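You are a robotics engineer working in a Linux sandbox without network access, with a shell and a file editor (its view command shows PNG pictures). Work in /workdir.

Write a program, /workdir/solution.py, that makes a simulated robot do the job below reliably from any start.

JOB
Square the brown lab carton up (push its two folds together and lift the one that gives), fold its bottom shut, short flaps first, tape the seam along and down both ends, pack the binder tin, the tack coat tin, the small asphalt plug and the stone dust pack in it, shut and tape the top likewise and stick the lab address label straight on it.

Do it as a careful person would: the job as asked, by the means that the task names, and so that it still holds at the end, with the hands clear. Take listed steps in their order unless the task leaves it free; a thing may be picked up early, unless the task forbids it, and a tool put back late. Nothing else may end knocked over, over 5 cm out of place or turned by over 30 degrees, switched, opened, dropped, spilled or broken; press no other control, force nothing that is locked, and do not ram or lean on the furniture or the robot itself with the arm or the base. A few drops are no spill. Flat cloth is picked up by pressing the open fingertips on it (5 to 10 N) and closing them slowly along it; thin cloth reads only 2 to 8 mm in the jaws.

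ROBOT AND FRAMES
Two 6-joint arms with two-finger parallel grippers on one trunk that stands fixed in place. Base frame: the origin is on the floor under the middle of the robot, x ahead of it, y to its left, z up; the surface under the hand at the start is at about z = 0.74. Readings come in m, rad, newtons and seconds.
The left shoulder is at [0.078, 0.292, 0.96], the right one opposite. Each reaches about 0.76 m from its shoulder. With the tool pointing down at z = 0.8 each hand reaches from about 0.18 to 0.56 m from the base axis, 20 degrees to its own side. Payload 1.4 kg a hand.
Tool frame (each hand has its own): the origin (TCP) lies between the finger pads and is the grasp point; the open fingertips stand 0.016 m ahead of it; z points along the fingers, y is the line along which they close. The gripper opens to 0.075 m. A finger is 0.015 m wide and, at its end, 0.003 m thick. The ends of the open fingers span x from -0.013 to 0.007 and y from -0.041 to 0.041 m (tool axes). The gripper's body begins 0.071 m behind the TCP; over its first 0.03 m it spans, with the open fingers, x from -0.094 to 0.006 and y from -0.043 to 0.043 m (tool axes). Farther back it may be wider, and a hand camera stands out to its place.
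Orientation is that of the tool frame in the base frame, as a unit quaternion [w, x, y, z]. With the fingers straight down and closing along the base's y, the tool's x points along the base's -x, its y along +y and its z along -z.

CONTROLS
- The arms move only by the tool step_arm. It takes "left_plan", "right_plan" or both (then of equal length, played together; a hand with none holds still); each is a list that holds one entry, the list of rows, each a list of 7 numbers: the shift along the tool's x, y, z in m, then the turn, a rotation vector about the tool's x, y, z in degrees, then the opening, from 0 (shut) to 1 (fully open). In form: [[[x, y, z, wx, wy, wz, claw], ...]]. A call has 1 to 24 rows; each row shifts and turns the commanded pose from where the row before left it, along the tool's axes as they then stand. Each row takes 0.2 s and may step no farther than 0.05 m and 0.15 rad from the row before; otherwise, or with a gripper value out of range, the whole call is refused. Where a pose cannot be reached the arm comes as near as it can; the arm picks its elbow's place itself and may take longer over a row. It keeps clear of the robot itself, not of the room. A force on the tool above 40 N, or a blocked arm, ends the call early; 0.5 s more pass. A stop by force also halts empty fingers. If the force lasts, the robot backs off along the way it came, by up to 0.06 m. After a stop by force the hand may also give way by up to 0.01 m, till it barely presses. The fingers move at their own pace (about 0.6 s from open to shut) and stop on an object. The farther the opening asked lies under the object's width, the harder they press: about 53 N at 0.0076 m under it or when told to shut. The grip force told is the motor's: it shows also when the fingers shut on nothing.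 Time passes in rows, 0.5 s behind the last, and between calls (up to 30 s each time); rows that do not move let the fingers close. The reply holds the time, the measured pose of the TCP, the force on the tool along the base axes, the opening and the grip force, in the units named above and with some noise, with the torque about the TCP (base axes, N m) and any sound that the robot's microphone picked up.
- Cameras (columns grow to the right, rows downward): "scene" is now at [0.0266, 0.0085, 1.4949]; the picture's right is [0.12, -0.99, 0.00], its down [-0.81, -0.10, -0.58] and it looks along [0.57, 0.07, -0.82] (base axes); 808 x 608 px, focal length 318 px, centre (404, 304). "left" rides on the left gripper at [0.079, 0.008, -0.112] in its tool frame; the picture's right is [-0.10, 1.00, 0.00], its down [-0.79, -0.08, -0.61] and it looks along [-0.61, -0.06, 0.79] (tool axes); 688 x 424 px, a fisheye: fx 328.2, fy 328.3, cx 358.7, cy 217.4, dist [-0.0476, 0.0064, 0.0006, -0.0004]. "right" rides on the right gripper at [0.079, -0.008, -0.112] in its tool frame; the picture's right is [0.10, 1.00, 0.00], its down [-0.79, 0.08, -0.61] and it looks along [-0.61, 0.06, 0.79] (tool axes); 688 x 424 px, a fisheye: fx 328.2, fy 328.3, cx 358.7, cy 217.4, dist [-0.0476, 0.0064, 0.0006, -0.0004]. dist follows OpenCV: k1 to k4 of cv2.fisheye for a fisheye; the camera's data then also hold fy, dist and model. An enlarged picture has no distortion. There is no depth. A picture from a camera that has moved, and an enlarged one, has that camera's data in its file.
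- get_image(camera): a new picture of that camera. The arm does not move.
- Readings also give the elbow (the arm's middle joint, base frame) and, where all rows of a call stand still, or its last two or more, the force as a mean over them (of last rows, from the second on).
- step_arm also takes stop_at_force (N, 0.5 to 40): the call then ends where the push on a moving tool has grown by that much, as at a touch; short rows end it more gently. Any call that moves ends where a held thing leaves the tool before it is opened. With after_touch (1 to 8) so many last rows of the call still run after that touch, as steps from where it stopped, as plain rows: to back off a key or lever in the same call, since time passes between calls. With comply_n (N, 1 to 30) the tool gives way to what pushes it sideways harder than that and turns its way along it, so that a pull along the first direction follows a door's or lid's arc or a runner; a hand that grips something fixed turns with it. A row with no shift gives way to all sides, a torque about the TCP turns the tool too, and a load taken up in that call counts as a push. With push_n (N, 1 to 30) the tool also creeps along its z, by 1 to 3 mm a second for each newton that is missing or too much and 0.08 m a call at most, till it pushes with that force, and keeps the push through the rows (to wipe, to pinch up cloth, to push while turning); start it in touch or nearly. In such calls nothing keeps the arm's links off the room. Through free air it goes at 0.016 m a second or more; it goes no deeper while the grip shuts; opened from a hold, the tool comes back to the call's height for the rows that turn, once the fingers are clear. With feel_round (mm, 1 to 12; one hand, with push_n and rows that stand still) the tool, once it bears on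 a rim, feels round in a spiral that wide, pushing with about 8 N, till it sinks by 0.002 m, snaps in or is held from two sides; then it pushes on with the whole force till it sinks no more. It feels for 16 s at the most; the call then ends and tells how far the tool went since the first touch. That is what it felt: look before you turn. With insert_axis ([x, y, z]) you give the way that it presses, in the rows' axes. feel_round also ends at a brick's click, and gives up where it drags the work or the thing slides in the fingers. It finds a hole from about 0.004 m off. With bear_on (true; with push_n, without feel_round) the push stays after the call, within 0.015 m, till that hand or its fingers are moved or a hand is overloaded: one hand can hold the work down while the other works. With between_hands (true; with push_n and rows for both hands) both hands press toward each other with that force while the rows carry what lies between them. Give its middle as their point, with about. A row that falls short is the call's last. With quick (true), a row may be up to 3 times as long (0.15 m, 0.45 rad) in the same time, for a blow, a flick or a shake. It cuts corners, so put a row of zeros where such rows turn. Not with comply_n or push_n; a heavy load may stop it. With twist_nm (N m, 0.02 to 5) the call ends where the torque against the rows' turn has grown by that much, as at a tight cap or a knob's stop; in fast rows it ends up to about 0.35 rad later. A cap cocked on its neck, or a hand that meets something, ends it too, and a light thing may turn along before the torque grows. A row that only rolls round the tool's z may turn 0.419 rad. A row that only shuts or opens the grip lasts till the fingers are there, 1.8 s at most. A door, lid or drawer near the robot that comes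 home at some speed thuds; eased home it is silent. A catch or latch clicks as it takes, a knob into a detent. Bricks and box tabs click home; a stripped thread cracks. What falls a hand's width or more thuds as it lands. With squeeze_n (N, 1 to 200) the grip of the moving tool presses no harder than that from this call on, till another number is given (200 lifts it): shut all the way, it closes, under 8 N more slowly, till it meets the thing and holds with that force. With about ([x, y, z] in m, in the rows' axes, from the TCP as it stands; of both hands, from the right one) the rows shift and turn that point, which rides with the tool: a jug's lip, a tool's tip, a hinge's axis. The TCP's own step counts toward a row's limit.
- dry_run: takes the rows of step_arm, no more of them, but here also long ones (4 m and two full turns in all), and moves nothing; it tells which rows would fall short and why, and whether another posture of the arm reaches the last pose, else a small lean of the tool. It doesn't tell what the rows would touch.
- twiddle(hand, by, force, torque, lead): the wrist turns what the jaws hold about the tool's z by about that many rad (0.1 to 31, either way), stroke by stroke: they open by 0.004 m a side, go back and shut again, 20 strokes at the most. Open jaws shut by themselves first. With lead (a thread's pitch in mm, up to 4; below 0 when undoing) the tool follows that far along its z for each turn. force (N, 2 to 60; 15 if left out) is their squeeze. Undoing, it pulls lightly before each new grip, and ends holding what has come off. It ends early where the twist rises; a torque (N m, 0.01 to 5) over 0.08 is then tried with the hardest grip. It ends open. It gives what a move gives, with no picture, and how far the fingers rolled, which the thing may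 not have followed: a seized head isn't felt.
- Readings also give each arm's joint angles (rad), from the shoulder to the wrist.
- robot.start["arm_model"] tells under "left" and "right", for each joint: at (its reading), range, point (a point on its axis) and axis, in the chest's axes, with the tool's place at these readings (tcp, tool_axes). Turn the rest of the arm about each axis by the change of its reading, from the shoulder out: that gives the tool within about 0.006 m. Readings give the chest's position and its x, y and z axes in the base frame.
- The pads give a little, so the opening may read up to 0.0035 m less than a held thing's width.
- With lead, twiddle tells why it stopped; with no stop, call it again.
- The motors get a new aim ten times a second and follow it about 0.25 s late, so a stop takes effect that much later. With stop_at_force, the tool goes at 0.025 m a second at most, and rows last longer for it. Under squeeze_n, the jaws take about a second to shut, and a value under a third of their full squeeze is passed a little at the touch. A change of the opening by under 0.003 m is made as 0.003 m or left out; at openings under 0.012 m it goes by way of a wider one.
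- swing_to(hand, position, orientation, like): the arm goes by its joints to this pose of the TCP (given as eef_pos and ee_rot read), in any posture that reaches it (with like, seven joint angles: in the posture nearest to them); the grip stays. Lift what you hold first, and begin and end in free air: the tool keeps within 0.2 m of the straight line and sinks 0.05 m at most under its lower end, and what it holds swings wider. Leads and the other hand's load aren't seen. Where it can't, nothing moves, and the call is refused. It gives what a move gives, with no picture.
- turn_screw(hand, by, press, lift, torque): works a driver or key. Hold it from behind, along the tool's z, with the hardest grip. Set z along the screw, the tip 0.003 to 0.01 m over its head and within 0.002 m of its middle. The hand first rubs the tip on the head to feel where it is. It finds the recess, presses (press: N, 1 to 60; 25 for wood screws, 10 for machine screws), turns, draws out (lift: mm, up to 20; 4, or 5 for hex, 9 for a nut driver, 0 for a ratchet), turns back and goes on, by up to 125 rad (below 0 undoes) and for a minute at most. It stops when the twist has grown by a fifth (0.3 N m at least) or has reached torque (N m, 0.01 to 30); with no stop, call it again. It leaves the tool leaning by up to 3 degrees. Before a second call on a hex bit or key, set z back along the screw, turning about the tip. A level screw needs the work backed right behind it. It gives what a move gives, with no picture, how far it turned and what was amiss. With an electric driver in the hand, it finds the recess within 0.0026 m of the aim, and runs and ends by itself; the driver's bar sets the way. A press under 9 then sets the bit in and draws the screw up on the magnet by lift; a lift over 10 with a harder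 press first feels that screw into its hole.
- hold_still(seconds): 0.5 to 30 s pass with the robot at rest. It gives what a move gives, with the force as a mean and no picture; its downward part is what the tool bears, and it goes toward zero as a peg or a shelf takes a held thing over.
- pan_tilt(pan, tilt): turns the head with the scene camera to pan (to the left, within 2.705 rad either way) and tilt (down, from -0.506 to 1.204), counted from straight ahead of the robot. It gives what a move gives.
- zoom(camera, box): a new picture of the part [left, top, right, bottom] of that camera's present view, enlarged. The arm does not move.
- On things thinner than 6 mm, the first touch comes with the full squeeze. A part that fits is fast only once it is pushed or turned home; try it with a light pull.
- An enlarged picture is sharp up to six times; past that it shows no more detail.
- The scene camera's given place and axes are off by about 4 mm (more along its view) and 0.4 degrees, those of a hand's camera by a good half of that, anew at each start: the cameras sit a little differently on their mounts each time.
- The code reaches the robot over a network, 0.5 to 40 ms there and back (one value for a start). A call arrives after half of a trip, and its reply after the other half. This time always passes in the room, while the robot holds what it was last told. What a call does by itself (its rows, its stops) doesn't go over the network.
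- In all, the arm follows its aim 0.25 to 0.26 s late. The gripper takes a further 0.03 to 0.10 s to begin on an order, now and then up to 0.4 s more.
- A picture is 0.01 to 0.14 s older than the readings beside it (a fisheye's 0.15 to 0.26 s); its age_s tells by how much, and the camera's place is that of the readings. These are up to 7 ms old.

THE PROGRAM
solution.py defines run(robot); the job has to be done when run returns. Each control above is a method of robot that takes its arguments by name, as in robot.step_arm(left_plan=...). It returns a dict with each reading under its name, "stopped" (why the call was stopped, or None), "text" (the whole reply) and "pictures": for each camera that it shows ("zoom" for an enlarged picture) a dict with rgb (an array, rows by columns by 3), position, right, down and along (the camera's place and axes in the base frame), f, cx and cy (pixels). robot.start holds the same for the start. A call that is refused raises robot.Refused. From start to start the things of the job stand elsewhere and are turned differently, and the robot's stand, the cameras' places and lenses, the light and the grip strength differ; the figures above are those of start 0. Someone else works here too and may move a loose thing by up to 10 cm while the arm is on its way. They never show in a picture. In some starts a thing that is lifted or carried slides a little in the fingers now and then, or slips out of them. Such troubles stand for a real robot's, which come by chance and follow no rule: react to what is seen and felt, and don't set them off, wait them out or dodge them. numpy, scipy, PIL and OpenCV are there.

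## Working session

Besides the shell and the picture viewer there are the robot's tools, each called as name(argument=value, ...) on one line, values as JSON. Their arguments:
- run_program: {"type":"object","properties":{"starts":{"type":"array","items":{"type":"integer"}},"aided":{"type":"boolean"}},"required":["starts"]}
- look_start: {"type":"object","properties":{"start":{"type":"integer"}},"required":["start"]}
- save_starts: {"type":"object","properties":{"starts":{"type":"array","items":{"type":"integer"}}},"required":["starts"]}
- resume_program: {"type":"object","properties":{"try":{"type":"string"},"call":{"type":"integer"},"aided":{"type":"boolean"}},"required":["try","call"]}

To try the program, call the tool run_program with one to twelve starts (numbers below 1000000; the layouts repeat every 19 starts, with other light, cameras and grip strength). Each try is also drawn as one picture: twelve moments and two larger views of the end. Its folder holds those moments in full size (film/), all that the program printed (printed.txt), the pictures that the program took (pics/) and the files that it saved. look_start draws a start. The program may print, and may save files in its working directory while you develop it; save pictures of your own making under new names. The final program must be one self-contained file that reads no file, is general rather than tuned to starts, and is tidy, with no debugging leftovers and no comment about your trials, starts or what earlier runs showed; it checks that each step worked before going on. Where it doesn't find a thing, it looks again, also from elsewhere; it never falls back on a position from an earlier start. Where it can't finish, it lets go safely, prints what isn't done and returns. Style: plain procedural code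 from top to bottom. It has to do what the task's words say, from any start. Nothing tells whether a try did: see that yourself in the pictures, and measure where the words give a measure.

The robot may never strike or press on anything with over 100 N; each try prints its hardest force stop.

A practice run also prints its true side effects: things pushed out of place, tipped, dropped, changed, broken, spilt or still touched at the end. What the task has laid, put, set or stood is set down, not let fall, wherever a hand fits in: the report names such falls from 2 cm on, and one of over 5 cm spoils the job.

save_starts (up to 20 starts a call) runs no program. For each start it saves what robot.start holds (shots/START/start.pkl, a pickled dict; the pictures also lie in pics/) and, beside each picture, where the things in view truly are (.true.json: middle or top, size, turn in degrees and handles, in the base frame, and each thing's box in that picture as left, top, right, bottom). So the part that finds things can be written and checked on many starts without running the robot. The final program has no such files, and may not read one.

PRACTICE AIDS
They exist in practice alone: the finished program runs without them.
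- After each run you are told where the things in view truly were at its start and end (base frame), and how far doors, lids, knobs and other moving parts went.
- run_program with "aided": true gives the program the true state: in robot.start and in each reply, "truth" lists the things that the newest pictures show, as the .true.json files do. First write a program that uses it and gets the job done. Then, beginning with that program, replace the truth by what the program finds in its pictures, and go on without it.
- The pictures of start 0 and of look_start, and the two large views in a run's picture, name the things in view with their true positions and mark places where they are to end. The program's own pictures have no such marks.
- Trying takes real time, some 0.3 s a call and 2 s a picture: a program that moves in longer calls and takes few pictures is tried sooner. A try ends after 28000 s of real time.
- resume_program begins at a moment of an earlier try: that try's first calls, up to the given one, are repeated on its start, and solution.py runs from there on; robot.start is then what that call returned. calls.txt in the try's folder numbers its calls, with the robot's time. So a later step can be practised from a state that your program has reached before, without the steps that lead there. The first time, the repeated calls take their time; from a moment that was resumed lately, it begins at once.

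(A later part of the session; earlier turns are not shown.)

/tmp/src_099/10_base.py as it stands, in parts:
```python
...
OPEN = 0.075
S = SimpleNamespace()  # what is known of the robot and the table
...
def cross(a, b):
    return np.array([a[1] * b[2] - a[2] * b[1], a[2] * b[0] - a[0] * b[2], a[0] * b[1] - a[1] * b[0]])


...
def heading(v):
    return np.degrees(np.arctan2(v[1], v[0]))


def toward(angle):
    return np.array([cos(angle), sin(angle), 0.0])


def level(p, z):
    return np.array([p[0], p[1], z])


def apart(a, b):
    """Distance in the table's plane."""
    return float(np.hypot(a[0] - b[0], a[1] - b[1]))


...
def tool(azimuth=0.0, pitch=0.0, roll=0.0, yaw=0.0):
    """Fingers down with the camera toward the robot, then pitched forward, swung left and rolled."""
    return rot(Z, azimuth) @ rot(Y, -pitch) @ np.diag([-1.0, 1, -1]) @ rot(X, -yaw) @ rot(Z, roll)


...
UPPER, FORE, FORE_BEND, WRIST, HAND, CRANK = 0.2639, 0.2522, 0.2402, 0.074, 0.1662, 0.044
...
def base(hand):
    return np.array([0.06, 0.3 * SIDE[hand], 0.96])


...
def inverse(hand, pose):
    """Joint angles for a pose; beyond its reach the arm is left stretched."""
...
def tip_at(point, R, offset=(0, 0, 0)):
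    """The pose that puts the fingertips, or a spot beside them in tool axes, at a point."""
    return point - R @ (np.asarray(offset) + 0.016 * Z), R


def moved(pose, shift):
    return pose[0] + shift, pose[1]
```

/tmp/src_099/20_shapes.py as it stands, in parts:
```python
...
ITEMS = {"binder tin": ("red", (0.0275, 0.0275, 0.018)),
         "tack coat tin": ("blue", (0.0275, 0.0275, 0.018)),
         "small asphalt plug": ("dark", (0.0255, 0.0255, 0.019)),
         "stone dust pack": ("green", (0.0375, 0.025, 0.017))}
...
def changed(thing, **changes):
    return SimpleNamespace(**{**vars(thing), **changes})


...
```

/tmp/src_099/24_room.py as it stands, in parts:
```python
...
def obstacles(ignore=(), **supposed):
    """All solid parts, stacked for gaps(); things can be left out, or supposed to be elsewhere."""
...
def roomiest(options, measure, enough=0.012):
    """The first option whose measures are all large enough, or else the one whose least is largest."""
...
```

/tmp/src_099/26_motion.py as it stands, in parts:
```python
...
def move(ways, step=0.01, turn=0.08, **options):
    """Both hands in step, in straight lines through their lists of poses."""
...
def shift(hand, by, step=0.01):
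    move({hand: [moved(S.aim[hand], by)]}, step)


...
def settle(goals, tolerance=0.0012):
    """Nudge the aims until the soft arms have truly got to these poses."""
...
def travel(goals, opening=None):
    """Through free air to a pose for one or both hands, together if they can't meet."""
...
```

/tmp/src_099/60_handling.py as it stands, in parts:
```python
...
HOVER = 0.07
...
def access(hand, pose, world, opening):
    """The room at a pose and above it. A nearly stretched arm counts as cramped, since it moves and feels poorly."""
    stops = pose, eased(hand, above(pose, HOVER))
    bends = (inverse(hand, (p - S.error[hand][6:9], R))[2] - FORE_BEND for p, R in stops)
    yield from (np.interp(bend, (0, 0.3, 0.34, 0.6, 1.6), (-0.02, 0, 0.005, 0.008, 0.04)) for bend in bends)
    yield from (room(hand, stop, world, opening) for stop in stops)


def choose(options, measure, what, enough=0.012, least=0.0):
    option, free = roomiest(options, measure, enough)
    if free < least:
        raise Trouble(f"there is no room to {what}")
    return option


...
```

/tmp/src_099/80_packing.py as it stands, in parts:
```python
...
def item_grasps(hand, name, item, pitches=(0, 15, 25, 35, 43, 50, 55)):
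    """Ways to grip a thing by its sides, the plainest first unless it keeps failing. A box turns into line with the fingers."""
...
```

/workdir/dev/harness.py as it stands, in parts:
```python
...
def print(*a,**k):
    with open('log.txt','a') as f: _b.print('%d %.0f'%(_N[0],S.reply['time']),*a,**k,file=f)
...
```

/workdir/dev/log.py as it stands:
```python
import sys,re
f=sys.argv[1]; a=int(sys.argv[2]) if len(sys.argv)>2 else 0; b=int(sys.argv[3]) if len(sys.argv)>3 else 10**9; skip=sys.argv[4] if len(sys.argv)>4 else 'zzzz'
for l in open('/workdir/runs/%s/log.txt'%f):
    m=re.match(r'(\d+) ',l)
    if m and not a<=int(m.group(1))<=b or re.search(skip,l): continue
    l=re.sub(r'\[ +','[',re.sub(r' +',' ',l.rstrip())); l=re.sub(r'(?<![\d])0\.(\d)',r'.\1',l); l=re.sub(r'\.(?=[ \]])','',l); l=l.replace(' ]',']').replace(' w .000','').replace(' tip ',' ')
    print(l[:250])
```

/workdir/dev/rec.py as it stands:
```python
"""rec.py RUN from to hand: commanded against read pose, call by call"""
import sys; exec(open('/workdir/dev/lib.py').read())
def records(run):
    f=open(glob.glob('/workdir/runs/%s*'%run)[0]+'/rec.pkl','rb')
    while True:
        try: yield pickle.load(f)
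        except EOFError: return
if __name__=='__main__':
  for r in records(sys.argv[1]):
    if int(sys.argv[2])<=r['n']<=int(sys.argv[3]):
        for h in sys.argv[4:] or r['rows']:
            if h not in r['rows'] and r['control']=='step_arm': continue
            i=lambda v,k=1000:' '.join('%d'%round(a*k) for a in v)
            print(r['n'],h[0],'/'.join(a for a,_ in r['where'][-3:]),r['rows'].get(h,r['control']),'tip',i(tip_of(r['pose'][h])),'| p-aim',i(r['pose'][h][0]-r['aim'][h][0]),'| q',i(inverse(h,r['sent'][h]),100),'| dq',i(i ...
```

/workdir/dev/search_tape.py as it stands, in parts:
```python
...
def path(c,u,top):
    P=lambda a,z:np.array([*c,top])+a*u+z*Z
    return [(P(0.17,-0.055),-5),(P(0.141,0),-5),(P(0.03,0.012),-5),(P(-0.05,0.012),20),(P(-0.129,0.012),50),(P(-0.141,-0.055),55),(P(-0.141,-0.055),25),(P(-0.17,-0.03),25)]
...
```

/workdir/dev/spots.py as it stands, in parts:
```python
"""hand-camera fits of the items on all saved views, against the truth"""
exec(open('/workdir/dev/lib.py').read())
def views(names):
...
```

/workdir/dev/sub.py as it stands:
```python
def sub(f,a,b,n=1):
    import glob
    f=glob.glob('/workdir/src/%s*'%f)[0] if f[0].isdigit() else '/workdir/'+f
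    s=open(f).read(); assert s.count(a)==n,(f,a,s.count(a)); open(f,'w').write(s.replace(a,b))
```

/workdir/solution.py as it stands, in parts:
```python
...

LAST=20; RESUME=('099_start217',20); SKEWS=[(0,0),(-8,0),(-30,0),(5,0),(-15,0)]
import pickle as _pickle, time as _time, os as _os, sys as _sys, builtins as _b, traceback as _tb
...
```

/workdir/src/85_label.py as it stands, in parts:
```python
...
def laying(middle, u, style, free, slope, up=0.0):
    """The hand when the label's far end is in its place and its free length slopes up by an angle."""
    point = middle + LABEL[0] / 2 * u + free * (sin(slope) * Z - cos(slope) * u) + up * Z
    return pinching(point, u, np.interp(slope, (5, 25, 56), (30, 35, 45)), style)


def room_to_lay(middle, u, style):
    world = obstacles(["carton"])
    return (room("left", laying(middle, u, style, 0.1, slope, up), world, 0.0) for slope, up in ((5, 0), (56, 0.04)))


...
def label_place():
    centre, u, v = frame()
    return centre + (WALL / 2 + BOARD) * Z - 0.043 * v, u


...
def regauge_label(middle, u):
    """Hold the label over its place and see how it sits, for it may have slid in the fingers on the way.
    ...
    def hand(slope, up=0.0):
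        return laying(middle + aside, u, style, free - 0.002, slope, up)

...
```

```bash
cd /workdir && python3 - <<'EOF'
import sys; sys.path.insert(0,'dev')
from sub import sub
sub('85','''for slope, up in ((5, 0), (56, 0.04)))


def hanging''','''for slope, up in ((5, 0), (56, HOVER)))


def hanging''')
sub('85','''DIPS = (60''','''HOVER = 0.012  # of the label's far end over the carton
DIPS = (60''')
sub('85','''    """Hold the label over its place and see how it sits, for it may have slid in the fingers on the way.
    Gives the style, the free length and the sideways shift of the hand that lay it straight."""
    load = S.held["left"]
    side, swing = load.style
    travel({"left": laying(middle, u, load.style, load.free, 56, 0.035)})
''','''    """Hold the label over the carton and see how it sits, for it may have slid in the fingers on the way.
    Gives the style and the sideways shift of the hand that lay it straight."""
    load, v = S.held["left"], cross(Z, u)
    side, swing = load.style
    travel({"left": laying(middle - 0.025 * v, u, load.style, load.free, 56, 0.035)})
''')
sub('85','''    seen, aside, free, _ = fit.numbers
    styles = [(side, angle) for angle in np.linspace(seen, swing, 12)]
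    return choose(styles, lambda style: room_to_lay(middle, u, style), "lay the label", 0.01), free, aside * cross(Z, u)
''','''    styles = [(side, angle) for angle in np.linspace(fit.numbers[0], swing, 12)]
    return roomiest(styles, lambda style: room_to_lay(middle, u, style), 0.01)[0], fit.numbers[1] * v
''')
sub('85','''    middle, u = label_place()
    style, free, aside = regauge_label(middle, u)
''','''    free, (middle, u) = S.held["left"].free, label_place()
    style, aside = regauge_label(middle, u)
''')
sub('85','''    move({"left": [hand(56, 0.035), hand(56, 0.012)]})
    settle({"left": hand(56, 0.012)})
''','''    move({"left": [hand(56, HOVER)]}, 0.006, 0.04)
    settle({"left": hand(56, HOVER)})
''')
EOF
cat src/60_handling.py
```

```text
# ---------------------------------------------------------------- taking and putting down

HOVER = 0.07


def carried(grasp, thing, target):
    """The hand's pose when the thing that it grasps has got to a target."""
    turn = rot(Z, target.yaw - thing.yaw)
    return level(target.at, 0) + turn @ (grasp[0] - level(thing.at, 0)), turn @ grasp[1]


def above(pose, height):
    return moved(pose, height * (Z - pose[1][:, 2]) / 2)


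def access(hand, pose, world, opening):
    """The room at a pose and above it. A nearly stretched arm counts as cramped, since it moves and feels poorly."""
    stops = pose, eased(hand, above(pose, HOVER))
    bends = (inverse(hand, (p - S.error[hand][6:9], R))[2] - FORE_BEND for p, R in stops)
    yield from (np.interp(bend, (0, 0.3, 0.34, 0.6, 1.6), (-0.02, 0, 0.005, 0.008, 0.04)) for bend in bends)
    yield from (room(hand, stop, world, opening) for stop in stops)


def choose(options, measure, what, enough=0.012, least=0.0):
    option, free = roomiest(options, measure, enough)
    if free < least:
        raise Trouble(f"there is no room to {what}")
    return option


def spot(hand, name):
    """Check with the hand's camera that a thing is still in its place; gives that place more exactly."""
    known = S.things[name]
    wait(0.5)
    picture = photo(hand)
    if seen := refine(name, picture, known):
        if name in ITEMS:  # a slanting view tells their distance poorly
            sight = unit(level(seen.at, LOOKS[name].z) - picture.position)
            away = unit(sight[:2])
            seen.at -= ramp(-sight[2], 0.7, 0.45) * np.clip((seen.at - known.at[:2]) @ away, -0.035, 0.035) * away
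        turn = (seen.yaw - known.yaw + 90) % 180 - 90
        if apart(note(name, changed(seen, yaw=known.yaw + turn)).at, known.at) < 0.025 and abs(turn) < 20:
            return S.things[name]
    raise Trouble(f"the {name} is no longer where it was")


def fasten(hand, name, grasp, weight, centre):
    """From now on the thing goes with the hand."""
    (p, R), thing = grasp, S.things.pop(name)
    S.held[hand] = SimpleNamespace(name=name, thing=thing, grasp=grasp, width=width(hand), weight=weight,
                                   centre=R.T @ (centre - p), skin=(skin(shape(name, thing)) - p) @ R)


def check_load(hand):
    load = S.held[hand]
    if load and abs(width(hand) - load.width) > 0.006:
        S.held[hand], S.things[load.name] = None, changed(load.thing, at=pose(hand)[0][:2])
        raise Trouble(f"the {load.name} slipped out of the fingers")


def take(hand, name, grasp, opening, size, weight, squeeze):
    travel({hand: above(grasp, HOVER)}, opening)
    known, seen = S.things[name], spot(hand, name)
    grasp = carried(grasp, known, seen)
    move({hand: [above(grasp, 0.04)]}, 0.012)
    settle({hand: above(grasp, 0.04)}, 0.002)
    shift(hand, grasp[0] - above(grasp, 0.04)[0], 0.006)
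    settle({hand: grasp})
    grip(hand, 0.0, squeeze_n=squeeze)
    wait(0.8)
    if abs(width(hand) - size) > 0.006:
        grip(hand, opening)
        raise Trouble(f"the {name} was not gripped")
    fasten(hand, name, grasp, weight, level(seen.at, grasp[0][2]) + 0.01 * toward(seen.yaw) * (name == "gun"))
    S.held[hand].opening = opening


def lift(hand):
    move({hand: [above(S.held[hand].grasp, 0.04)]}, 0.006)
    check_load(hand)


def lower(hand, goal, opening):
    """Set the load down and let go of it."""
    check_load(hand)
    move({hand: [moved(goal, 0.012 * Z)]})
    settle({hand: moved(goal, 0.012 * Z)}, 0.002)
    shift(hand, -0.015 * Z, 0.004)
    check_load(hand)
    S.held[hand].weight = 0.0
    play({hand: [S.aim[hand]] * 2})
    grip(hand, opening)
    S.held[hand] = None


def put_down(hand, target):
    load = S.held[hand]
    goal = carried(load.grasp, load.thing, target)
    travel({hand: above(goal, 0.04)})
    lower(hand, goal, load.opening)
    S.things[load.name] = target
    move({hand: [above(S.aim[hand], HOVER)]}, 0.015)


def withdraw():
    """Back out of whatever the hands were doing, and put back what they hold."""
    for hand in sorted(SIDE, key=lambda hand: bool(S.held[hand])):
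        here, world = pose(hand), obstacles()
        free = room(hand, here, world)
        if free < 0.02 and apart(here[0], PARK[hand][0]) > 0.05:
            ways = (0.08 * Z, -0.08 * here[1][:, 2], 0.05 * (Z + SIDE[hand] * Y), 0.06 * SIDE[hand] * Y)
            out, _ = roomiest([eased(hand, moved(here, way)) for way in ways],
                              lambda end: (room(hand, between(here, end, s / 6), world) - free for s in range(2, 7)), -0.003)
            move({hand: [here, out]})
        if S.held[OTHER[hand]]:
            park(hand)
    for hand, load in S.held.items():
        if load and load.name != "label":
            check_load(hand)
            put_down(hand, load.thing)
    park()


def let_go():
    """At the very end: what a hand still holds is set down where it is, and the arms go clear."""
    for hand, load in S.held.items():
        if load and load.name != "label":
            with suppress(Trouble):
                move({hand: [(level(S.aim[hand][0], load.grasp[0][2] - 0.005), S.aim[hand][1])]}, 0.005, stop_at_force=15)
            S.held[hand] = None
            grip(hand, OPEN)
            shift(hand, HOVER * Z)
    park()


# ---------------------------------------------------------------- the tape gun's places

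GUN_OPENING = 0.05
TAPING_GRIP = np.array([-0.055, -0.018, 0.003])


def moving_grasps(gun):
    """By the handle, with the camera toward its end."""
    return [(level(gun.at, GUN_Z) + rot(Z, gun.yaw) @ [along, -0.018, 0.003], tool(gun.yaw, pitch))
            for pitch, along in product((0, 12, -12), (-0.075, -0.06))]


def taping_grasp(gun):
    """By the handle, with the camera toward the roller."""
    return level(gun.at, GUN_Z) + rot(Z, gun.yaw) @ TAPING_GRIP, tool(gun.yaw - 180)


def regauge_gun(on_table=False):
    """The gun may slide and swivel in the fingers; the dark ring on its roll tells the hand's camera how it lies
    in them. While it is still flat on the table, its depth in the fingers is fitted in place of the swivel."""
    load, picture, (p, R) = S.held["right"], photo("right"), pose("right")
    if on_table:
        load.grasp = load.grasp[0], load.grasp[1] @ turned(rotvec(load.grasp[1].T @ R) * Y)
    spokes, radii = np.array([toward(angle) for angle in range(110, 251, 4)]), np.arange(0.02, 0.052, 0.0001)
    red = cv2.GaussianBlur(picture.rgb[..., 0].astype(np.float32), (0, 0), 0.8)

    def grasp(n):
        turn = load.grasp[1] @ rot(Y, 0 if on_table else n[2] / 0.0016)
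        return load.grasp[0] + turn @ [n[0], n[1], n[2] * on_table], turn

    def ring(n):
        turn, flat = R @ grasp(n)[1].T, rot(Z, load.thing.yaw)
        return p + turn @ (level(load.thing.at, GUN_Z) + flat @ (GUN_HUB + 0.026 * Z) - grasp(n)[0]), turn @ flat

    def misses(n):
        centre, face = ring(n)
        return np.linalg.norm(meet(picture, sights, centre, face[:, 2]) - centre, axis=1) - GUN_RING

    numbers = np.zeros(3)
    for _ in range(2):
        centre, face = ring(numbers)
        points = centre + (radii[:, None] * spokes[:, None]) @ face.T
        values = sample(picture, red, points)
        dips = np.minimum(values[:, :-50], values[:, 50:]) / (values[:, 25:-25] + 10)
        sights = (points[np.arange(len(spokes)), 25 + dips.argmax(1)] - picture.position)[dips.max(1) > 1.3]
        fit = len(sights) > 15 and least_squares(misses, numbers, loss="soft_l1", f_scale=0.0002, x_scale=0.001)
        if not fit or np.median(np.abs(fit.fun)) > 0.0005:
            raise Trouble("the gun does not lie right in the fingers")
        numbers = fit.x
    load.grasp = grasp(numbers)


def take_gun(grasp):
    take("right", "gun", grasp, GUN_OPENING, 0.022, 4.9, 200)


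def move_gun(targets, for_taping):
    """Carry the gun to the first of some places that has room."""
    gun, here = S.things["gun"], obstacles()

    def measures(option):
        target, grasp = option
        yield from access("right", grasp, here, GUN_OPENING)
        yield spacing("gun", target) - 0.02 * for_taping
        there = obstacles(gun=target)
        yield from access("right", carried(grasp, gun, target), there, GUN_OPENING)
        if for_taping:
            yield from access("right", taping_grasp(target), there, GUN_OPENING)

    grasps = sorted(moving_grasps(gun), key=lambda grasp: -min(0.012, *access("right", grasp, here, GUN_OPENING)))
    enough = min(0.012, *access("right", grasps[0], here, GUN_OPENING)) - 0.002
    target, grasp = choose(product(targets, grasps[:3]), measures, "put the gun down", enough)
    take_gun(grasp)
    lift("right")
    if S.gun_home is None:
        S.gun_home = S.held["right"].thing
    put_down("right", target)
    if apart(locate("gun").at, target.at) > 0.025:
        raise Trouble("the gun is not where it was put")


def stage_gun():
    """Out of the carton's way, and turned so that it can be taken for taping."""
    locate("gun")
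    front, _, right, _ = S.table
    stages = [SimpleNamespace(at=(base("right") + reach * toward(azimuth))[:2], yaw=azimuth + turn)
              for reach, azimuth, turn in product((0.3, 0.34, 0.38, 0.42), range(-75, 0, 8), (95, 80, 110))]
    hubs = [(stage, stage.at + (rot(Z, stage.yaw) @ GUN_HUB)[:2]) for stage in stages]
    move_gun([stage for stage, (x, y) in sorted(hubs, key=lambda pair: max(pair[1][1], -0.58))
              if x > front + 0.075 and y > right + 0.075], True)


def return_gun():
    """The carton makes way first."""
    home = stacked(shape("gun", S.gun_home))
    bring_carton(lambda carton: [place for y in (-0.04, 0.02) for place in places(carton, work_places(carton)[0].at[0], y)
                                 if gaps(home, skin(shape("carton", place))).min() > 0.05], 0.03)
    locate("gun")
    move_gun([changed(S.gun_home, at=S.gun_home.at + (dx, dy)) for dx, dy in product((0, 0.02, -0.02), (0, -0.02, 0.02))], False)
```

```bash
cd /workdir && python3 dev/log.py 099_start213 60 150 | cut -c1-200; python3 dev/rec.py 099_start213 78 100 right | cut -c1-170
```

```text
62 61 solved 20 [.6 .7 2.5 4.8 4.8 .1] (array([.5, -1 , .6, .2, -1.1, -1.7]), array([0., 2., -2., -3., -0., 3., 1., -1., -0])) (array([-.4, -.7, -.7, .7, 1.9, .9]), array([-5., -4., -2., -2., -2., 2.,
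62 61 == step 2 find the things cpu 7
64 61 seen scene gun err [-4.4 3] 1.0 share .63 vis 1.00
65 61 carton lying [.406 0] -89.9 fold 2.0 share .98 wall - bot -,-,-,- top -,-,-,-
66 61 seen scene label err [-5.9 -.7] .2 share .83 vis 1.00
67 61 seen scene binder tin err [-7.7 -.1] share .43 vis 1.00
68 61 seen scene binder tin err [-7.6 -.1] share .91 vis 1.00
69 61 seen scene tack coat tin err [-5 3.4] share .43 vis 1.00
70 61 seen scene tack coat tin err [-5 3.4] share .94 vis 1.00
71 61 seen scene small asphalt plug err [-7.7 1.4] share .88 vis 1.00
72 61 seen scene stone dust pack err [-9 -1.9] 1.5 share .88 vis .66
72 61 gauge .21 [-6.6 .8] [[1.0, 3.0], [2.0, -1.0], [.0, -1.0], [-.0, 2.0], [-1.0, .0], [-1.0, -3.0]]
72 61 == step 3 move the tape gun aside cpu 9
74 61 seen scene gun err [.8 2.9] .7 share .62 vis 1.00
74 61 choose put the gun down [(.32 -.63 44) [[.341 -.349 .772] z[.2 .04 -.98]]] 14
77 71 seen right gun err [2.8 1.4] .7 share .50 vis .00
85 85 stage_gun: a hand is held up
87 91 withdraw: a hand is held up
89 93 withdraw: a hand is held up
91 96 withdraw: a hand is held up
92 100 !! drift right [-7 8 -14]
95 100 seen scene gun None share .50 vis .00
98 105 seen left gun None share .50 vis .00
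101 110 seen left gun None share .50 vis .00
104 116 seen left gun None share .50 vis .00
109 125 seen right gun err [-14.7 23] 9.0 share .91 vis 1.00
109 125 stage_gun: there is no room to put the gun down
110 128 !! stopped stopped in row 12 (right hand): the held thing left the tool; the commanded pose is now the measured one
112 130 !! at [('put_down', 1298), ('travel', 629), ('play', 2421)] ('left', array([.205, .524, 1.035]), [-.7, .0, .5]) ('right', array([.381, -.355, .818]), [6.0, -.7, -1.8])
113 130 withdraw: the move was stopped: stopped in row 12 (right hand): the held thing left the tool; the commanded pose is now the measured one
114 133 withdraw: the gun slipped out of the fingers
118 136 seen scene gun err [.9 2.9] 1.0 share .63 vis .99
119 136 seen scene gun err [.6 2.8] 1.2 share .63 vis .99
119 136 choose put the gun down [(.32 -.63 44) [[.339 -.362 .772] z[.21 .03 -.98]]] 14
122 140 seen right gun err [-.3 .6] 1.2 share .50 vis .00
139 165 seen scene gun err [1.7 4.4] 1.7 share .54 vis .97
139 165 == step 4 slide the flat carton into place cpu 13
141 165 carton lying [.406 0] -89.9 fold 2.0 share .98 wall - bot -,-,-,- top -,-,-,-
141 165 choose open the carton (.33 -.12 -90) 30
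143 170 carton lying [.407 -.001] -90.2 fold 2.0 share .99 err [3.3 -.9] -.4 wall 2 bot 0,-0,0,0 top 0,-,0,-
78 r take_gun/take/move 3 tip 344 -352 799 | p-aim 1 -1 3 | q -15 25 225 44 4 -35 | dq 0 -1 -1 1 0 0 | F 0 0 1 w50 right joints allow a turn about the tool's z of: [2.618
79 r take/settle/move 1 tip 342 -351 795 | p-aim 1 -1 1 | q -15 26 225 44 4 -36 | dq 0 0 0 0 0 1 | F 5 -2 -1 w50 right joints allow a turn about the tool's z of: [2.618, 
80 r take/shift/move 7 tip 346 -350 755 | p-aim 0 -1 2 | q -14 39 229 27 4 -35 | dq 0 -1 0 0 0 0 | F -3 0 2 w50 right joints allow a turn about the tool's z of: [2.618, -
81 r take_gun/take/grip 4 tip 346 -350 755 | p-aim 0 -1 2 | q -14 39 229 27 4 -35 | dq 0 -1 0 0 0 0 | F -1 1 0 w22 right joints allow a turn about the tool's z of: [2.618
82 r take_gun/take/wait hold_still tip 346 -350 755 | p-aim 0 -1 1 | q -14 39 229 27 4 -35 | dq 0 -1 0 0 0 0 | F -1 -1 0 w22 
83 r move_gun/lift/move 8 tip 348 -351 796 | p-aim 5 0 0 | q -15 23 223 40 6 -35 | dq 0 2 2 2 -1 0 | F 1 0 -4 w22 right joints allow a turn about the tool's z of: [2.443,
84 r move_gun/put_down/travel 17 tip 289 -688 802 | p-aim 6 4 6 | q -102 79 131 106 21 -182 | dq 1 0 2 -2 -1 0 | F -2 3 -1 w22 right joints allow a turn about the tool's 
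85 r put_down/lower/move 3 tip 291 -691 787 | p-aim 5 -1 19 | q -101 83 136 97 21 -181 | dq 0 -1 0 1 -1 -1 | F -1 1 3 w22 right joints allow a turn about the tool's z of:
86 r withdraw/put_down/travel 20 tip 362 -355 806 | p-aim 18 -4 10 | q -15 23 223 40 6 -35 | dq 0 -1 1 -1 -1 -1 | F -1 0 1 w21 right joints allow a turn about the tool's 
87 r put_down/lower/move 3 tip 367 -354 783 | p-aim 19 -4 15 | q -14 32 225 29 6 -34 | dq -1 -2 0 1 -1 -1 | F -6 -2 4 w22 right joints allow a turn about the tool's z of:
88 r withdraw/put_down/travel 2 tip 348 -351 797 | p-aim 5 0 1 | q -15 23 223 40 6 -35 | dq 0 2 2 2 -2 0 | F 5 0 -7 w22 right joints allow a turn about the tool's z of: [
89 r put_down/lower/move 3 tip 367 -352 783 | p-aim 19 -2 14 | q -14 32 225 29 6 -34 | dq 0 -2 0 1 -1 0 | F -2 0 4 w22 right joints allow a turn about the tool's z of: [2
90 r withdraw/put_down/travel 2 tip 348 -350 796 | p-aim 6 1 0 | q -15 23 223 40 6 -35 | dq 0 2 2 2 -1 0 | F 0 0 -6 w22 right joints allow a turn about the tool's z of: [
91 r put_down/lower/move 3 tip 366 -352 782 | p-aim 19 -1 14 | q -14 32 225 29 6 -34 | dq 0 -1 0 2 -1 0 | F -2 -1 3 w22 right joints allow a turn about the tool's z of: [
92 r survey/park/travel 17 tip 207 -530 1036 | p-aim 3 -5 1 | q -97 -18 166 119 -2 -3 | dq 0 2 3 3 -1 -1 | F 3 -2 -1 w21 right joints allow a turn about the tool's z of: 
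93 r survey/park/anchor swing_to tip 207 -530 1036 | p-aim 3 -5 1 | q -97 -18 166 119 -2 -3 | dq 0 2 3 3 -1 -1 | F 2 0 -4 w21 
97 r locate/seen_from_hands/wait hold_still tip 207 -530 1037 | p-aim 3 -5 1 | q -97 -18 166 119 -2 -3 | dq 0 2 2 3 -1 -1 | F 0 0 -6 w21 
100 r locate/seen_from_hands/wait hold_still tip 207 -530 1037 | p-aim 3 -5 2 | q -97 -18 166 119 -2 -3 | dq 0 2 2 3 -1 -1 | F 1 1 -5 w21 
```

```bash
cd /workdir && python3 - <<'EOF'
import sys; sys.path.insert(0,'dev')
from sub import sub
sub('85','HOVER = 0.012  # of the label','LABEL_GAP = 0.012  # of the label')
sub('85','(56, HOVER)','(56, LABEL_GAP)',3)
sub('60','''    settle({hand: moved(goal, 0.012 * Z)}, 0.002)
    shift(hand, -0.015 * Z, 0.004)''','''    if S.held[hand].name in ITEMS:  # the gun may hang nose down and touch the table early
        settle({hand: moved(goal, 0.012 * Z)}, 0.002)
    shift(hand, -0.015 * Z, 0.004)''')
EOF
grep -n HOVER src/85_label.py; cat src/80_packing.py; cat dev/shove.py; cat /tmp/shove.txt | head -40
```

```text
# ---------------------------------------------------------------- packing

SLOTS = {"binder tin": (1, None), PACK: (-1, None),  # two stacks that the short flaps can swing past:
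         "tack coat tin": (1, "binder tin"), "small asphalt plug": (-1, PACK)}  # the side, and what lies under
SNUG = 0.008


def item_width(name):
    return 2 * ITEMS[name][1][1]


def item_grasps(hand, name, item, pitches=(0, 15, 25, 35, 43, 50, 55)):
    """Ways to grip a thing by its sides, the plainest first unless it keeps failing. A box turns into line with the fingers."""
    radial = heading(item.at - base(hand)[:2])
    along = (item.yaw - radial + 90) % 180 - 90
    offs = along + np.array([0, -180 * np.sign(along), 12, -12]) if name == PACK else (0, 30, -30, 60, -60, 90, -90)
    for off, pitch in product(np.roll(offs, -(S.failures // 2)), pitches):
        R = tool(radial + off, pitch)
        beyond = (0.004 if name == PACK else 0.014) * ramp(pitch, 10, 40) * toward(radial + off)
        yield tip_at(level(item.at, TABLE + 0.012 + 0.012 * ramp(pitch, 35, 55)) + beyond, R)


def best_grasp(name, item, world):
    """A hand and its grasp, and the room that they have."""
    hands = sorted(SIDE, key=lambda hand: apart(base(hand), item.at))
    return roomiest([(hand, grasp) for hand in hands for grasp in item_grasps(hand, name, item)],
                    lambda option: access(*option, world, OPEN), SNUG)


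def packing_grasp(name, item, world):
    """The right hand's grasp from straight above, and its room. The robot keeps its fingers well off its body."""
    def measures(grasp):
        yield from access("right", grasp, world, OPEN)
        yield gaps(stacked(BODY), arm_cloud("right", command("right", grasp), OPEN)[0]).min() - 0.018
    return roomiest(item_grasps("right", name, item, [0]), measures, 2 * SNUG)


def take_item(hand, name, grasp):
    take(hand, name, grasp, OPEN, item_width(name), 1.2, 18)
    lift(hand)


def drag_item(name):
    """With a fingertip on its top, slide a thing to where it can be gripped."""
    item, world = S.things[name], obstacles([name])
    hand = nearer_hand(item.at)
    radial, top = heading(item.at - base(hand)[:2]), TABLE + 2 * ITEMS[name][1][2]
    crowded = min(0.002, spacing(name, item) - SNUG - 0.002)

    def finger(at, beyond, R):
        return tip_at(level(at, top) + beyond * toward(radial), R)

    def measures(option):
        way, *style = option
        for share in (0, 1, 0.25, 0.5, 0.75):
            yield from access(hand, finger(item.at + share * way, *style), world, 0.0)
            yield spacing(name, changed(item, at=item.at + share * way)) - crowded
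        yield best_grasp(name, changed(item, at=item.at + way), world)[1]

    ways = [length * toward(radial + 180 + turn)[:2] for length, turn in product((0.06, 0.1, 0.15), (0, 30, -30, 60, -60, 90, -90))]
    slants = [tool(radial, pitch, roll) for pitch, roll in product((32, 38, 20), (90, -90, 110, -110))]  # a flatter tip slips
    way, *style = choose(product(ways, (0.006, -0.002, -0.009, -0.015), slants), measures, f"slide the {name}", 0.005)
    travel({hand: above(finger(item.at, *style), HOVER)}, 0.0)
    start = finger(spot(hand, name).at, *style)
    move({hand: [moved(start, 0.012 * Z)]})
    settle({hand: moved(start, 0.012 * Z)}, 0.002)
    move({hand: [pushing(hand, moved(start, share * level(way, 0)), -6 * Z) for share in (0, 0.5, 1.15)]}, 0.005)
    note(name, changed(item, at=item.at + way))
    move({hand: [moved(start, level(way, 0.01)), above(moved(start, level(way, 0)), HOVER)]}, 0.015)


def move_item(name, spots, suits):
    """Carry a thing to the first free spot that suits."""
    for _ in range(3):
        item, world = S.things[name], obstacles([name])
        (hand, grasp), free = best_grasp(name, item, world)
        if free > 0.004:
            break
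        drag_item(name)
        locate(name)
    else:
        raise Trouble(f"the {name} is out of reach")

    def measures(target):
        yield spacing(name, target) - 0.025
        yield from access(hand, carried(grasp, item, target), world, OPEN)
        yield suits(target)

    swing = heading(item.at - base(hand)[:2])
    target = choose((SimpleNamespace(at=spot, yaw=item.yaw + heading(spot - base(hand)[:2]) - swing + turn)
                     for spot, turn in product(np.array(spots), (0, 30, -30, 60, -60))),
                    measures, f"put the {name} down", SNUG)
    take_item(hand, name, grasp)
    put_down(hand, target)


def keep_in_reach(name):
    """Move a thing aside if the carton is going to stand too close in front of it."""
    standing = changed(work_places(S.things["carton"])[0], stance="upright")
    worlds = [obstacles([name, "table"], carton=changed(standing, at=standing.at + (0.015, dy))) for dy in (-0.025, 0.025)]

    def suits(item):
        clear = gaps(stacked(shape("carton", standing)), skin(shape(name, item))).min() - 0.05
        return min(clear, *(best_grasp(name, item, world)[1] for world in worlds))

    if suits(locate(name)) < 0.004 and -0.3 < S.things[name].at[1] < 0.2:
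        spots = product(np.arange(0.5, 0.66, 0.05), np.r_[-0.55:-0.36:0.06, 0.16:0.5:0.06])
        move_item(name, sorted(spots, key=lambda spot: apart(spot, S.things[name].at)), suits)


def way_in(name):
    """The hand's poses from over the carton down to a thing's place in it, leaning away from the long wall."""
    (centre, u, v), (side, under), half = frame(), SLOTS[name], ITEMS[name][1]
    lean, across = (15, 0.038) if side > 0 else (7, 0.032)  # the wrist's housing has to clear the far flap
    R = rot(u, side * lean) @ tool(heading(u) + 180)
    rest = BOARD + 0.002 + (2 * ITEMS[under][1][2] if under else 0) + half[2] + half[1] * sin(lean)
    return [tip_at(level(centre + side * share * across * v, TABLE + height) + 0.006 * R[:, 2], R)
            for share, height in ((0.53, 0.245), (0.66, 0.17), (0.9, 0.115), (1, rest + 0.035), (1, rest))]


def gone_in(name):
    """Whether a thing has left the fingers over the carton and is not to be seen beside it."""
    centre, u, v = frame()
    way = level(S.things[name].at - centre[:2], 0) if name in S.things else np.zeros(3)
    if abs(way @ u) > LONG / 2 or abs(way @ v) > SHORT / 2:
        return False
    S.things.pop(name, None)
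    if thing := seen_from_head(name, search(name, S.overview)):
        note(name, thing)
    return not thing


def pack(name):
    """The right hand takes a thing from straight above; one that lies too far for that is brought nearer first."""
    bring_carton(work_places)
    if gone_in(name):
        return
    for needed in (0.01, 0.005, 0.003):
        item, world = locate(name), obstacles([name, "table"])
        grasp, free = packing_grasp(name, item, world)
        if free > needed:
            break
        spots = product(np.arange(max(0.24, S.table[0] + 0.05), 0.53, 0.03), np.r_[-0.5:-0.33:0.04, 0.055:0.2:0.015])
        move_item(name, sorted(spots, key=lambda spot: abs(apart(spot, base("right")) - 0.4) + 0.1 * apart(spot, item.at)),
                  lambda target: packing_grasp(name, target, world)[1] / 2)
    else:
        raise Trouble(f"the {name} can't be taken from above")
    carton = see_carton()
    take_item("right", name, grasp)
    over, *down, goal = way_in(name)
    travel({"right": over})
    check_load("right")
    for stop in down:
        move({"right": [stop]}, 0.012)
        settle({"right": stop}, 0.002)
    lower("right", goal, item_width(name) + 0.008)
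    move({"right": down[-1:]}, 0.006)
    move({"right": [*down[-2::-1], over]}, 0.015)
    park()
    if apart(see_carton().at, carton.at) > 0.02:
        raise Trouble("the carton has moved under the hand")


"""shove.py layouts...: planning when an item has been moved by someone"""
import sys,copy,builtins
sys.argv.append('-q'); __name__='x'
exec(open('/workdir/dev/mock2.py').read())
quiet=lambda *a,**k:None
for n in [int(a) for a in sys.argv[1:] if a.isdigit()]:
    M=Mock(n); M.n=n; M.rng=g=np.random.default_rng(n); print=quiet; begin(M)
    for k,(what,step,*a) in enumerate(STEPS[:18]):
        if step.__name__=='pack':
            name=a[0]; snap=copy.deepcopy(({x:y for x,y in vars(S).items() if x not in('robot',)},M.P,M.r)); tried=0
            for _ in range(40):
                if tried==5: break
                st,M.P,M.r=copy.deepcopy(snap); vars(S).update(st); M.between=lambda h:0.0
                old=S.things[name]; new=changed(old,at=old.at+g.uniform(0.04,0.1)*toward(g.uniform(0,360))[:2],yaw=old.yaw+g.uniform(-15,15))
                if spacing(name,new)<0.012 or min(np.linalg.norm(level(new.at,0.759)-[0.078,0.292*s,0.96]) for s in(1,-1))>0.76: continue
                tried+=1; S.things[name]=new; drags=[]
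                _d=drag_item
                def drag_item(nm): drags.append(1); _d(nm)
                try: step(*a); out='ok'
                except Trouble as t: out='FAIL '+str(t)
                drag_item=_d
                builtins.print(n,name,old.at.round(3),new.at.round(3),'gap %.0f'%(1000*gaps(stacked(sum((shape(o,t) for o,t in snap[0]['things'].items() if o!=name),[])),skin(shape(name,new))).min()),'drag'*len(drags),out,flush=True)
            st,M.P,M.r=copy.deepcopy(snap); vars(S).update(st); M.between=lambda h:0.0
        step(*a)
0 binder tin [ 0.656 -0.006] [0.646 0.072] gap 59  ok
0 binder tin [ 0.656 -0.006] [ 0.672 -0.044] gap 40  ok
0 binder tin [ 0.656 -0.006] [ 0.646 -0.082] gap 66  ok
0 binder tin [ 0.656 -0.006] [ 0.695 -0.094] gap 18  ok
0 binder tin [ 0.656 -0.006] [ 0.689 -0.044] gap 23  ok
0 stone dust pack [0.672 0.183] [0.621 0.21 ] gap 74  ok
0 stone dust pack [0.672 0.183] [0.649 0.141] gap 46  ok
0 stone dust pack [0.672 0.183] [0.615 0.234] gap 84  ok
0 stone dust pack [0.672 0.183] [0.633 0.092] gap 63  ok
0 stone dust pack [0.672 0.183] [0.61  0.235] gap 85  ok
0 tack coat tin [ 0.732 -0.351] [ 0.785 -0.395] gap 134 drag FAIL no room to slide the tack coat tin
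0 tack coat tin [ 0.732 -0.351] [ 0.677 -0.378] gap 24  ok
0 tack coat tin [ 0.732 -0.351] [ 0.692 -0.287] gap 71  ok
0 tack coat tin [ 0.732 -0.351] [ 0.745 -0.259] gap 64  ok
0 tack coat tin [ 0.732 -0.351] [ 0.754 -0.39 ] gap 103 drag ok
0 small asphalt plug [ 0.6  -0.37] [ 0.639 -0.408] gap 146  ok
0 small asphalt plug [ 0.6  -0.37] [ 0.635 -0.321] gap 135  ok
0 small asphalt plug [ 0.6  -0.37] [ 0.611 -0.283] gap 97  ok
0 small asphalt plug [ 0.6  -0.37] [ 0.62  -0.309] gap 116  ok
0 small asphalt plug [ 0.6  -0.37] [ 0.577 -0.299] gap 74  ok
1 binder tin [0.616 0.18 ] [0.579 0.27 ] gap 61  ok
1 binder tin [0.616 0.18 ] [0.541 0.228] gap 38  ok
1 binder tin [0.616 0.18 ] [0.617 0.138] gap 62  ok
1 binder tin [0.616 0.18 ] [0.63  0.122] gap 49  ok
1 binder tin [0.616 0.18 ] [0.661 0.23 ] gap 18  ok
1 stone dust pack [0.683 0.318] [0.679 0.37 ] gap 121 drag ok
1 stone dust pack [0.683 0.318] [0.626 0.323] gap 96  ok
1 stone dust pack [0.683 0.318] [0.713 0.366] gap 111 drag ok
1 stone dust pack [0.683 0.318] [0.736 0.365] gap 111 drag ok
1 stone dust pack [0.683 0.318] [0.617 0.262] gap 58  ok
1 tack coat tin [ 0.627 -0.47 ] [ 0.585 -0.478] gap 107  ok
1 tack coat tin [ 0.627 -0.47 ] [ 0.599 -0.504] gap 110  ok
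1 tack coat tin [ 0.627 -0.47 ] [ 0.622 -0.395] gap 29  ok
1 tack coat tin [ 0.627 -0.47 ] [ 0.557 -0.475] gap 90  ok
1 tack coat tin [ 0.627 -0.47 ] [ 0.648 -0.514] gap 106  ok
1 small asphalt plug [ 0.698 -0.364] [ 0.729 -0.283] gap 47  ok
1 small asphalt plug [ 0.698 -0.364] [ 0.743 -0.339] gap 104  ok
1 small asphalt plug [ 0.698 -0.364] [ 0.763 -0.428] gap 195 drag FAIL no room to slide the small asphalt plug
1 small asphalt plug [ 0.698 -0.364] [ 0.754 -0.361] gap 128  ok
1 small asphalt plug [ 0.698 -0.364] [ 0.741 -0.435] gap 200  ok
```

```bash
cd /workdir && grep FAIL /tmp/shove.txt; cat > /tmp/far.py <<'EOF'
exec(open('/workdir/dev/lib.py').read())
load('099_start217',16)
print(S.error['right'][:6],S.error['right'][6:9], S.things['poster'])
S.error['right'][:]=0
name='tack coat tin'
for x in (0.74,0.76,0.77,0.78,0.79,0.80,0.81,0.82):
    item=changed(S.things[name],at=np.array([x,-0.36])); w=obstacles([name])
    out=[]
    for pitch in (43,50,55,60,65):
        g=next(item_grasps('right',name,item,[pitch])); out.append([round(1000*a) for a in access('right',g,w,OPEN)]+[round(inverse('right',g)[2]-FORE_BEND,2)])
    print(x,round(apart(item.at,base('right')),3),*out)
    radial=heading(item.at-base('right')[:2]); out=[]
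    for pitch in (32,38,44):
        g=tip_at(level(item.at,0.776)-0.015*toward(radial),tool(radial,pitch,90)); out.append([round(1000*a) for a in access('right',g,w,0)]+[round(inverse('right',g)[2]-FORE_BEND,2)])
    print('      drag',*out)
EOF
python3 /tmp/far.py | sed 's/np.float64//g'
```

```text
0 tack coat tin [ 0.732 -0.351] [ 0.785 -0.395] gap 134 drag FAIL no room to slide the tack coat tin
1 small asphalt plug [ 0.698 -0.364] [ 0.763 -0.428] gap 195 drag FAIL no room to slide the small asphalt plug
6 tack coat tin [ 0.758 -0.34 ] [ 0.768 -0.434] gap 238 drag FAIL no room to slide the tack coat tin
8 tack coat tin [ 0.735 -0.369] [ 0.776 -0.381] gap 160 drag FAIL no room to slide the tack coat tin
8 tack coat tin [ 0.735 -0.369] [ 0.808 -0.302] gap 154 drag FAIL no room to slide the tack coat tin
9 small asphalt plug [ 0.718 -0.337] [ 0.797 -0.317] gap 138 drag FAIL no room to slide the small asphalt plug
11 tack coat tin [ 0.723 -0.347] [ 0.775 -0.336] gap 60 drag FAIL no room to slide the tack coat tin
11 tack coat tin [ 0.723 -0.347] [ 0.773 -0.348] gap 68 drag FAIL no room to slide the tack coat tin
11 tack coat tin [ 0.723 -0.347] [ 0.8  -0.32] gap 67 drag FAIL no room to slide the tack coat tin
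12 small asphalt plug [0.532 0.101] [0.546 0.019] gap 15 drag FAIL no room to slide the small asphalt plug
14 tack coat tin [ 0.63  -0.575] [ 0.706 -0.615] gap 205 drag FAIL no room to slide the tack coat tin
15 tack coat tin [ 0.683 -0.219] [ 0.772 -0.22 ] gap 92 drag FAIL no room to slide the tack coat tin
[-0.008 -0.011 -0.002 -0.006  0.011  0.021] [-0.    -0.    -0.001] namespace(at=array([0.625, 0.059]), yaw=(2.2473910982825642), lean=(30.11373707046905))
0.74 0.683 [-20, -15, -30, -14, (0.0)] [5, 11, 3, 42, (0.34)] [8, 17, -3, 29, (0.61)] [14, 22, -3, 12, (0.78)] [17, 26, -15, -4, (0.89)]
      drag [-10, 6, -1, 54, (0.15)] [8, 14, 34, 97, (0.61)] [16, 21, 34, 89, (0.84)]
0.76 0.703 [-20, -20, -30, -30, (0.0)] [-20, 6, -30, 44, (0.0)] [-3, 11, 11, 31, (0.25)] [7, 17, -2, 18, (0.54)] [11, 21, -15, 3, (0.69)]
      drag [-20, -20, -30, -30, (0.0)] [-3, 7, 21, 80, (0.26)] [9, 16, 34, 94, (0.62)]
0.77 0.713 [-20, -20, -30, -30, (0.0)] [-20, -11, -30, -3, (0.0)] [-20, 8, -30, 36, (0.0)] [5, 14, -2, 22, (0.37)] [8, 19, -15, 9, (0.57)]
      drag [-20, -20, -30, -30, (0.0)] [-20, 6, -30, 47, (0.0)] [7, 13, 34, 94, (0.48)]
0.78 0.722 [-20, -20, -30, -30, (0.0)] [-20, -20, -30, -30, (0.0)] [-20, 6, -30, 42, (0.0)] [-20, 10, -30, 28, (0.0)] [6, 16, -15, 12, (0.41)]
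      drag [-20, -20, -30, -30, (0.0)] [-20, -20, -30, -30, (0.0)] [-2, 9, 25, 94, (0.27)]
0.79 0.732 [-20, -20, -30, -30, (0.0)] [-20, -20, -30, -30, (0.0)] [-20, -11, -30, -3, (0.0)] [-20, 7, -30, 32, (0.0)] [-12, 12, -5, 19, (0.13)]
      drag [-20, -20, -30, -30, (0.0)] [-20, -20, -30, -30, (0.0)] [-20, 7, -30, 68, (0.0)]
0.8 0.742 [-20, -20, -30, -30, (0.0)] [-20, -20, -30, -30, (0.0)] [-20, -20, -30, -30, (0.0)] [-20, 5, -30, 38, (0.0)] [-20, 9, -30, 28, (0.0)]
      drag [-20, -20, -30, -30, (0.0)] [-20, -20, -30, -30, (0.0)] [-20, 0, -30, 29, (0.0)]
0.81 0.752 [-20, -20, -30, -30, (0.0)] [-20, -20, -30, -30, (0.0)] [-20, -20, -30, -30, (0.0)] [-20, -20, -30, -30, (0.0)] [-20, 7, -30, 34, (0.0)]
      drag [-20, -20, -30, -30, (0.0)] [-20, -20, -30, -30, (0.0)] [-20, -20, -30, -30, (0.0)]
0.82 0.762 [-20, -20, -30, -30, (0.0)] [-20, -20, -30, -30, (0.0)] [-20, -20, -30, -30, (0.0)] [-20, -20, -30, -30, (0.0)] [-20, -1, -30, 26, (0.0)]
      drag [-20, -20, -30, -30, (0.0)] [-20, -20, -30, -30, (0.0)] [-20, -20, -30, -30, (0.0)]
```

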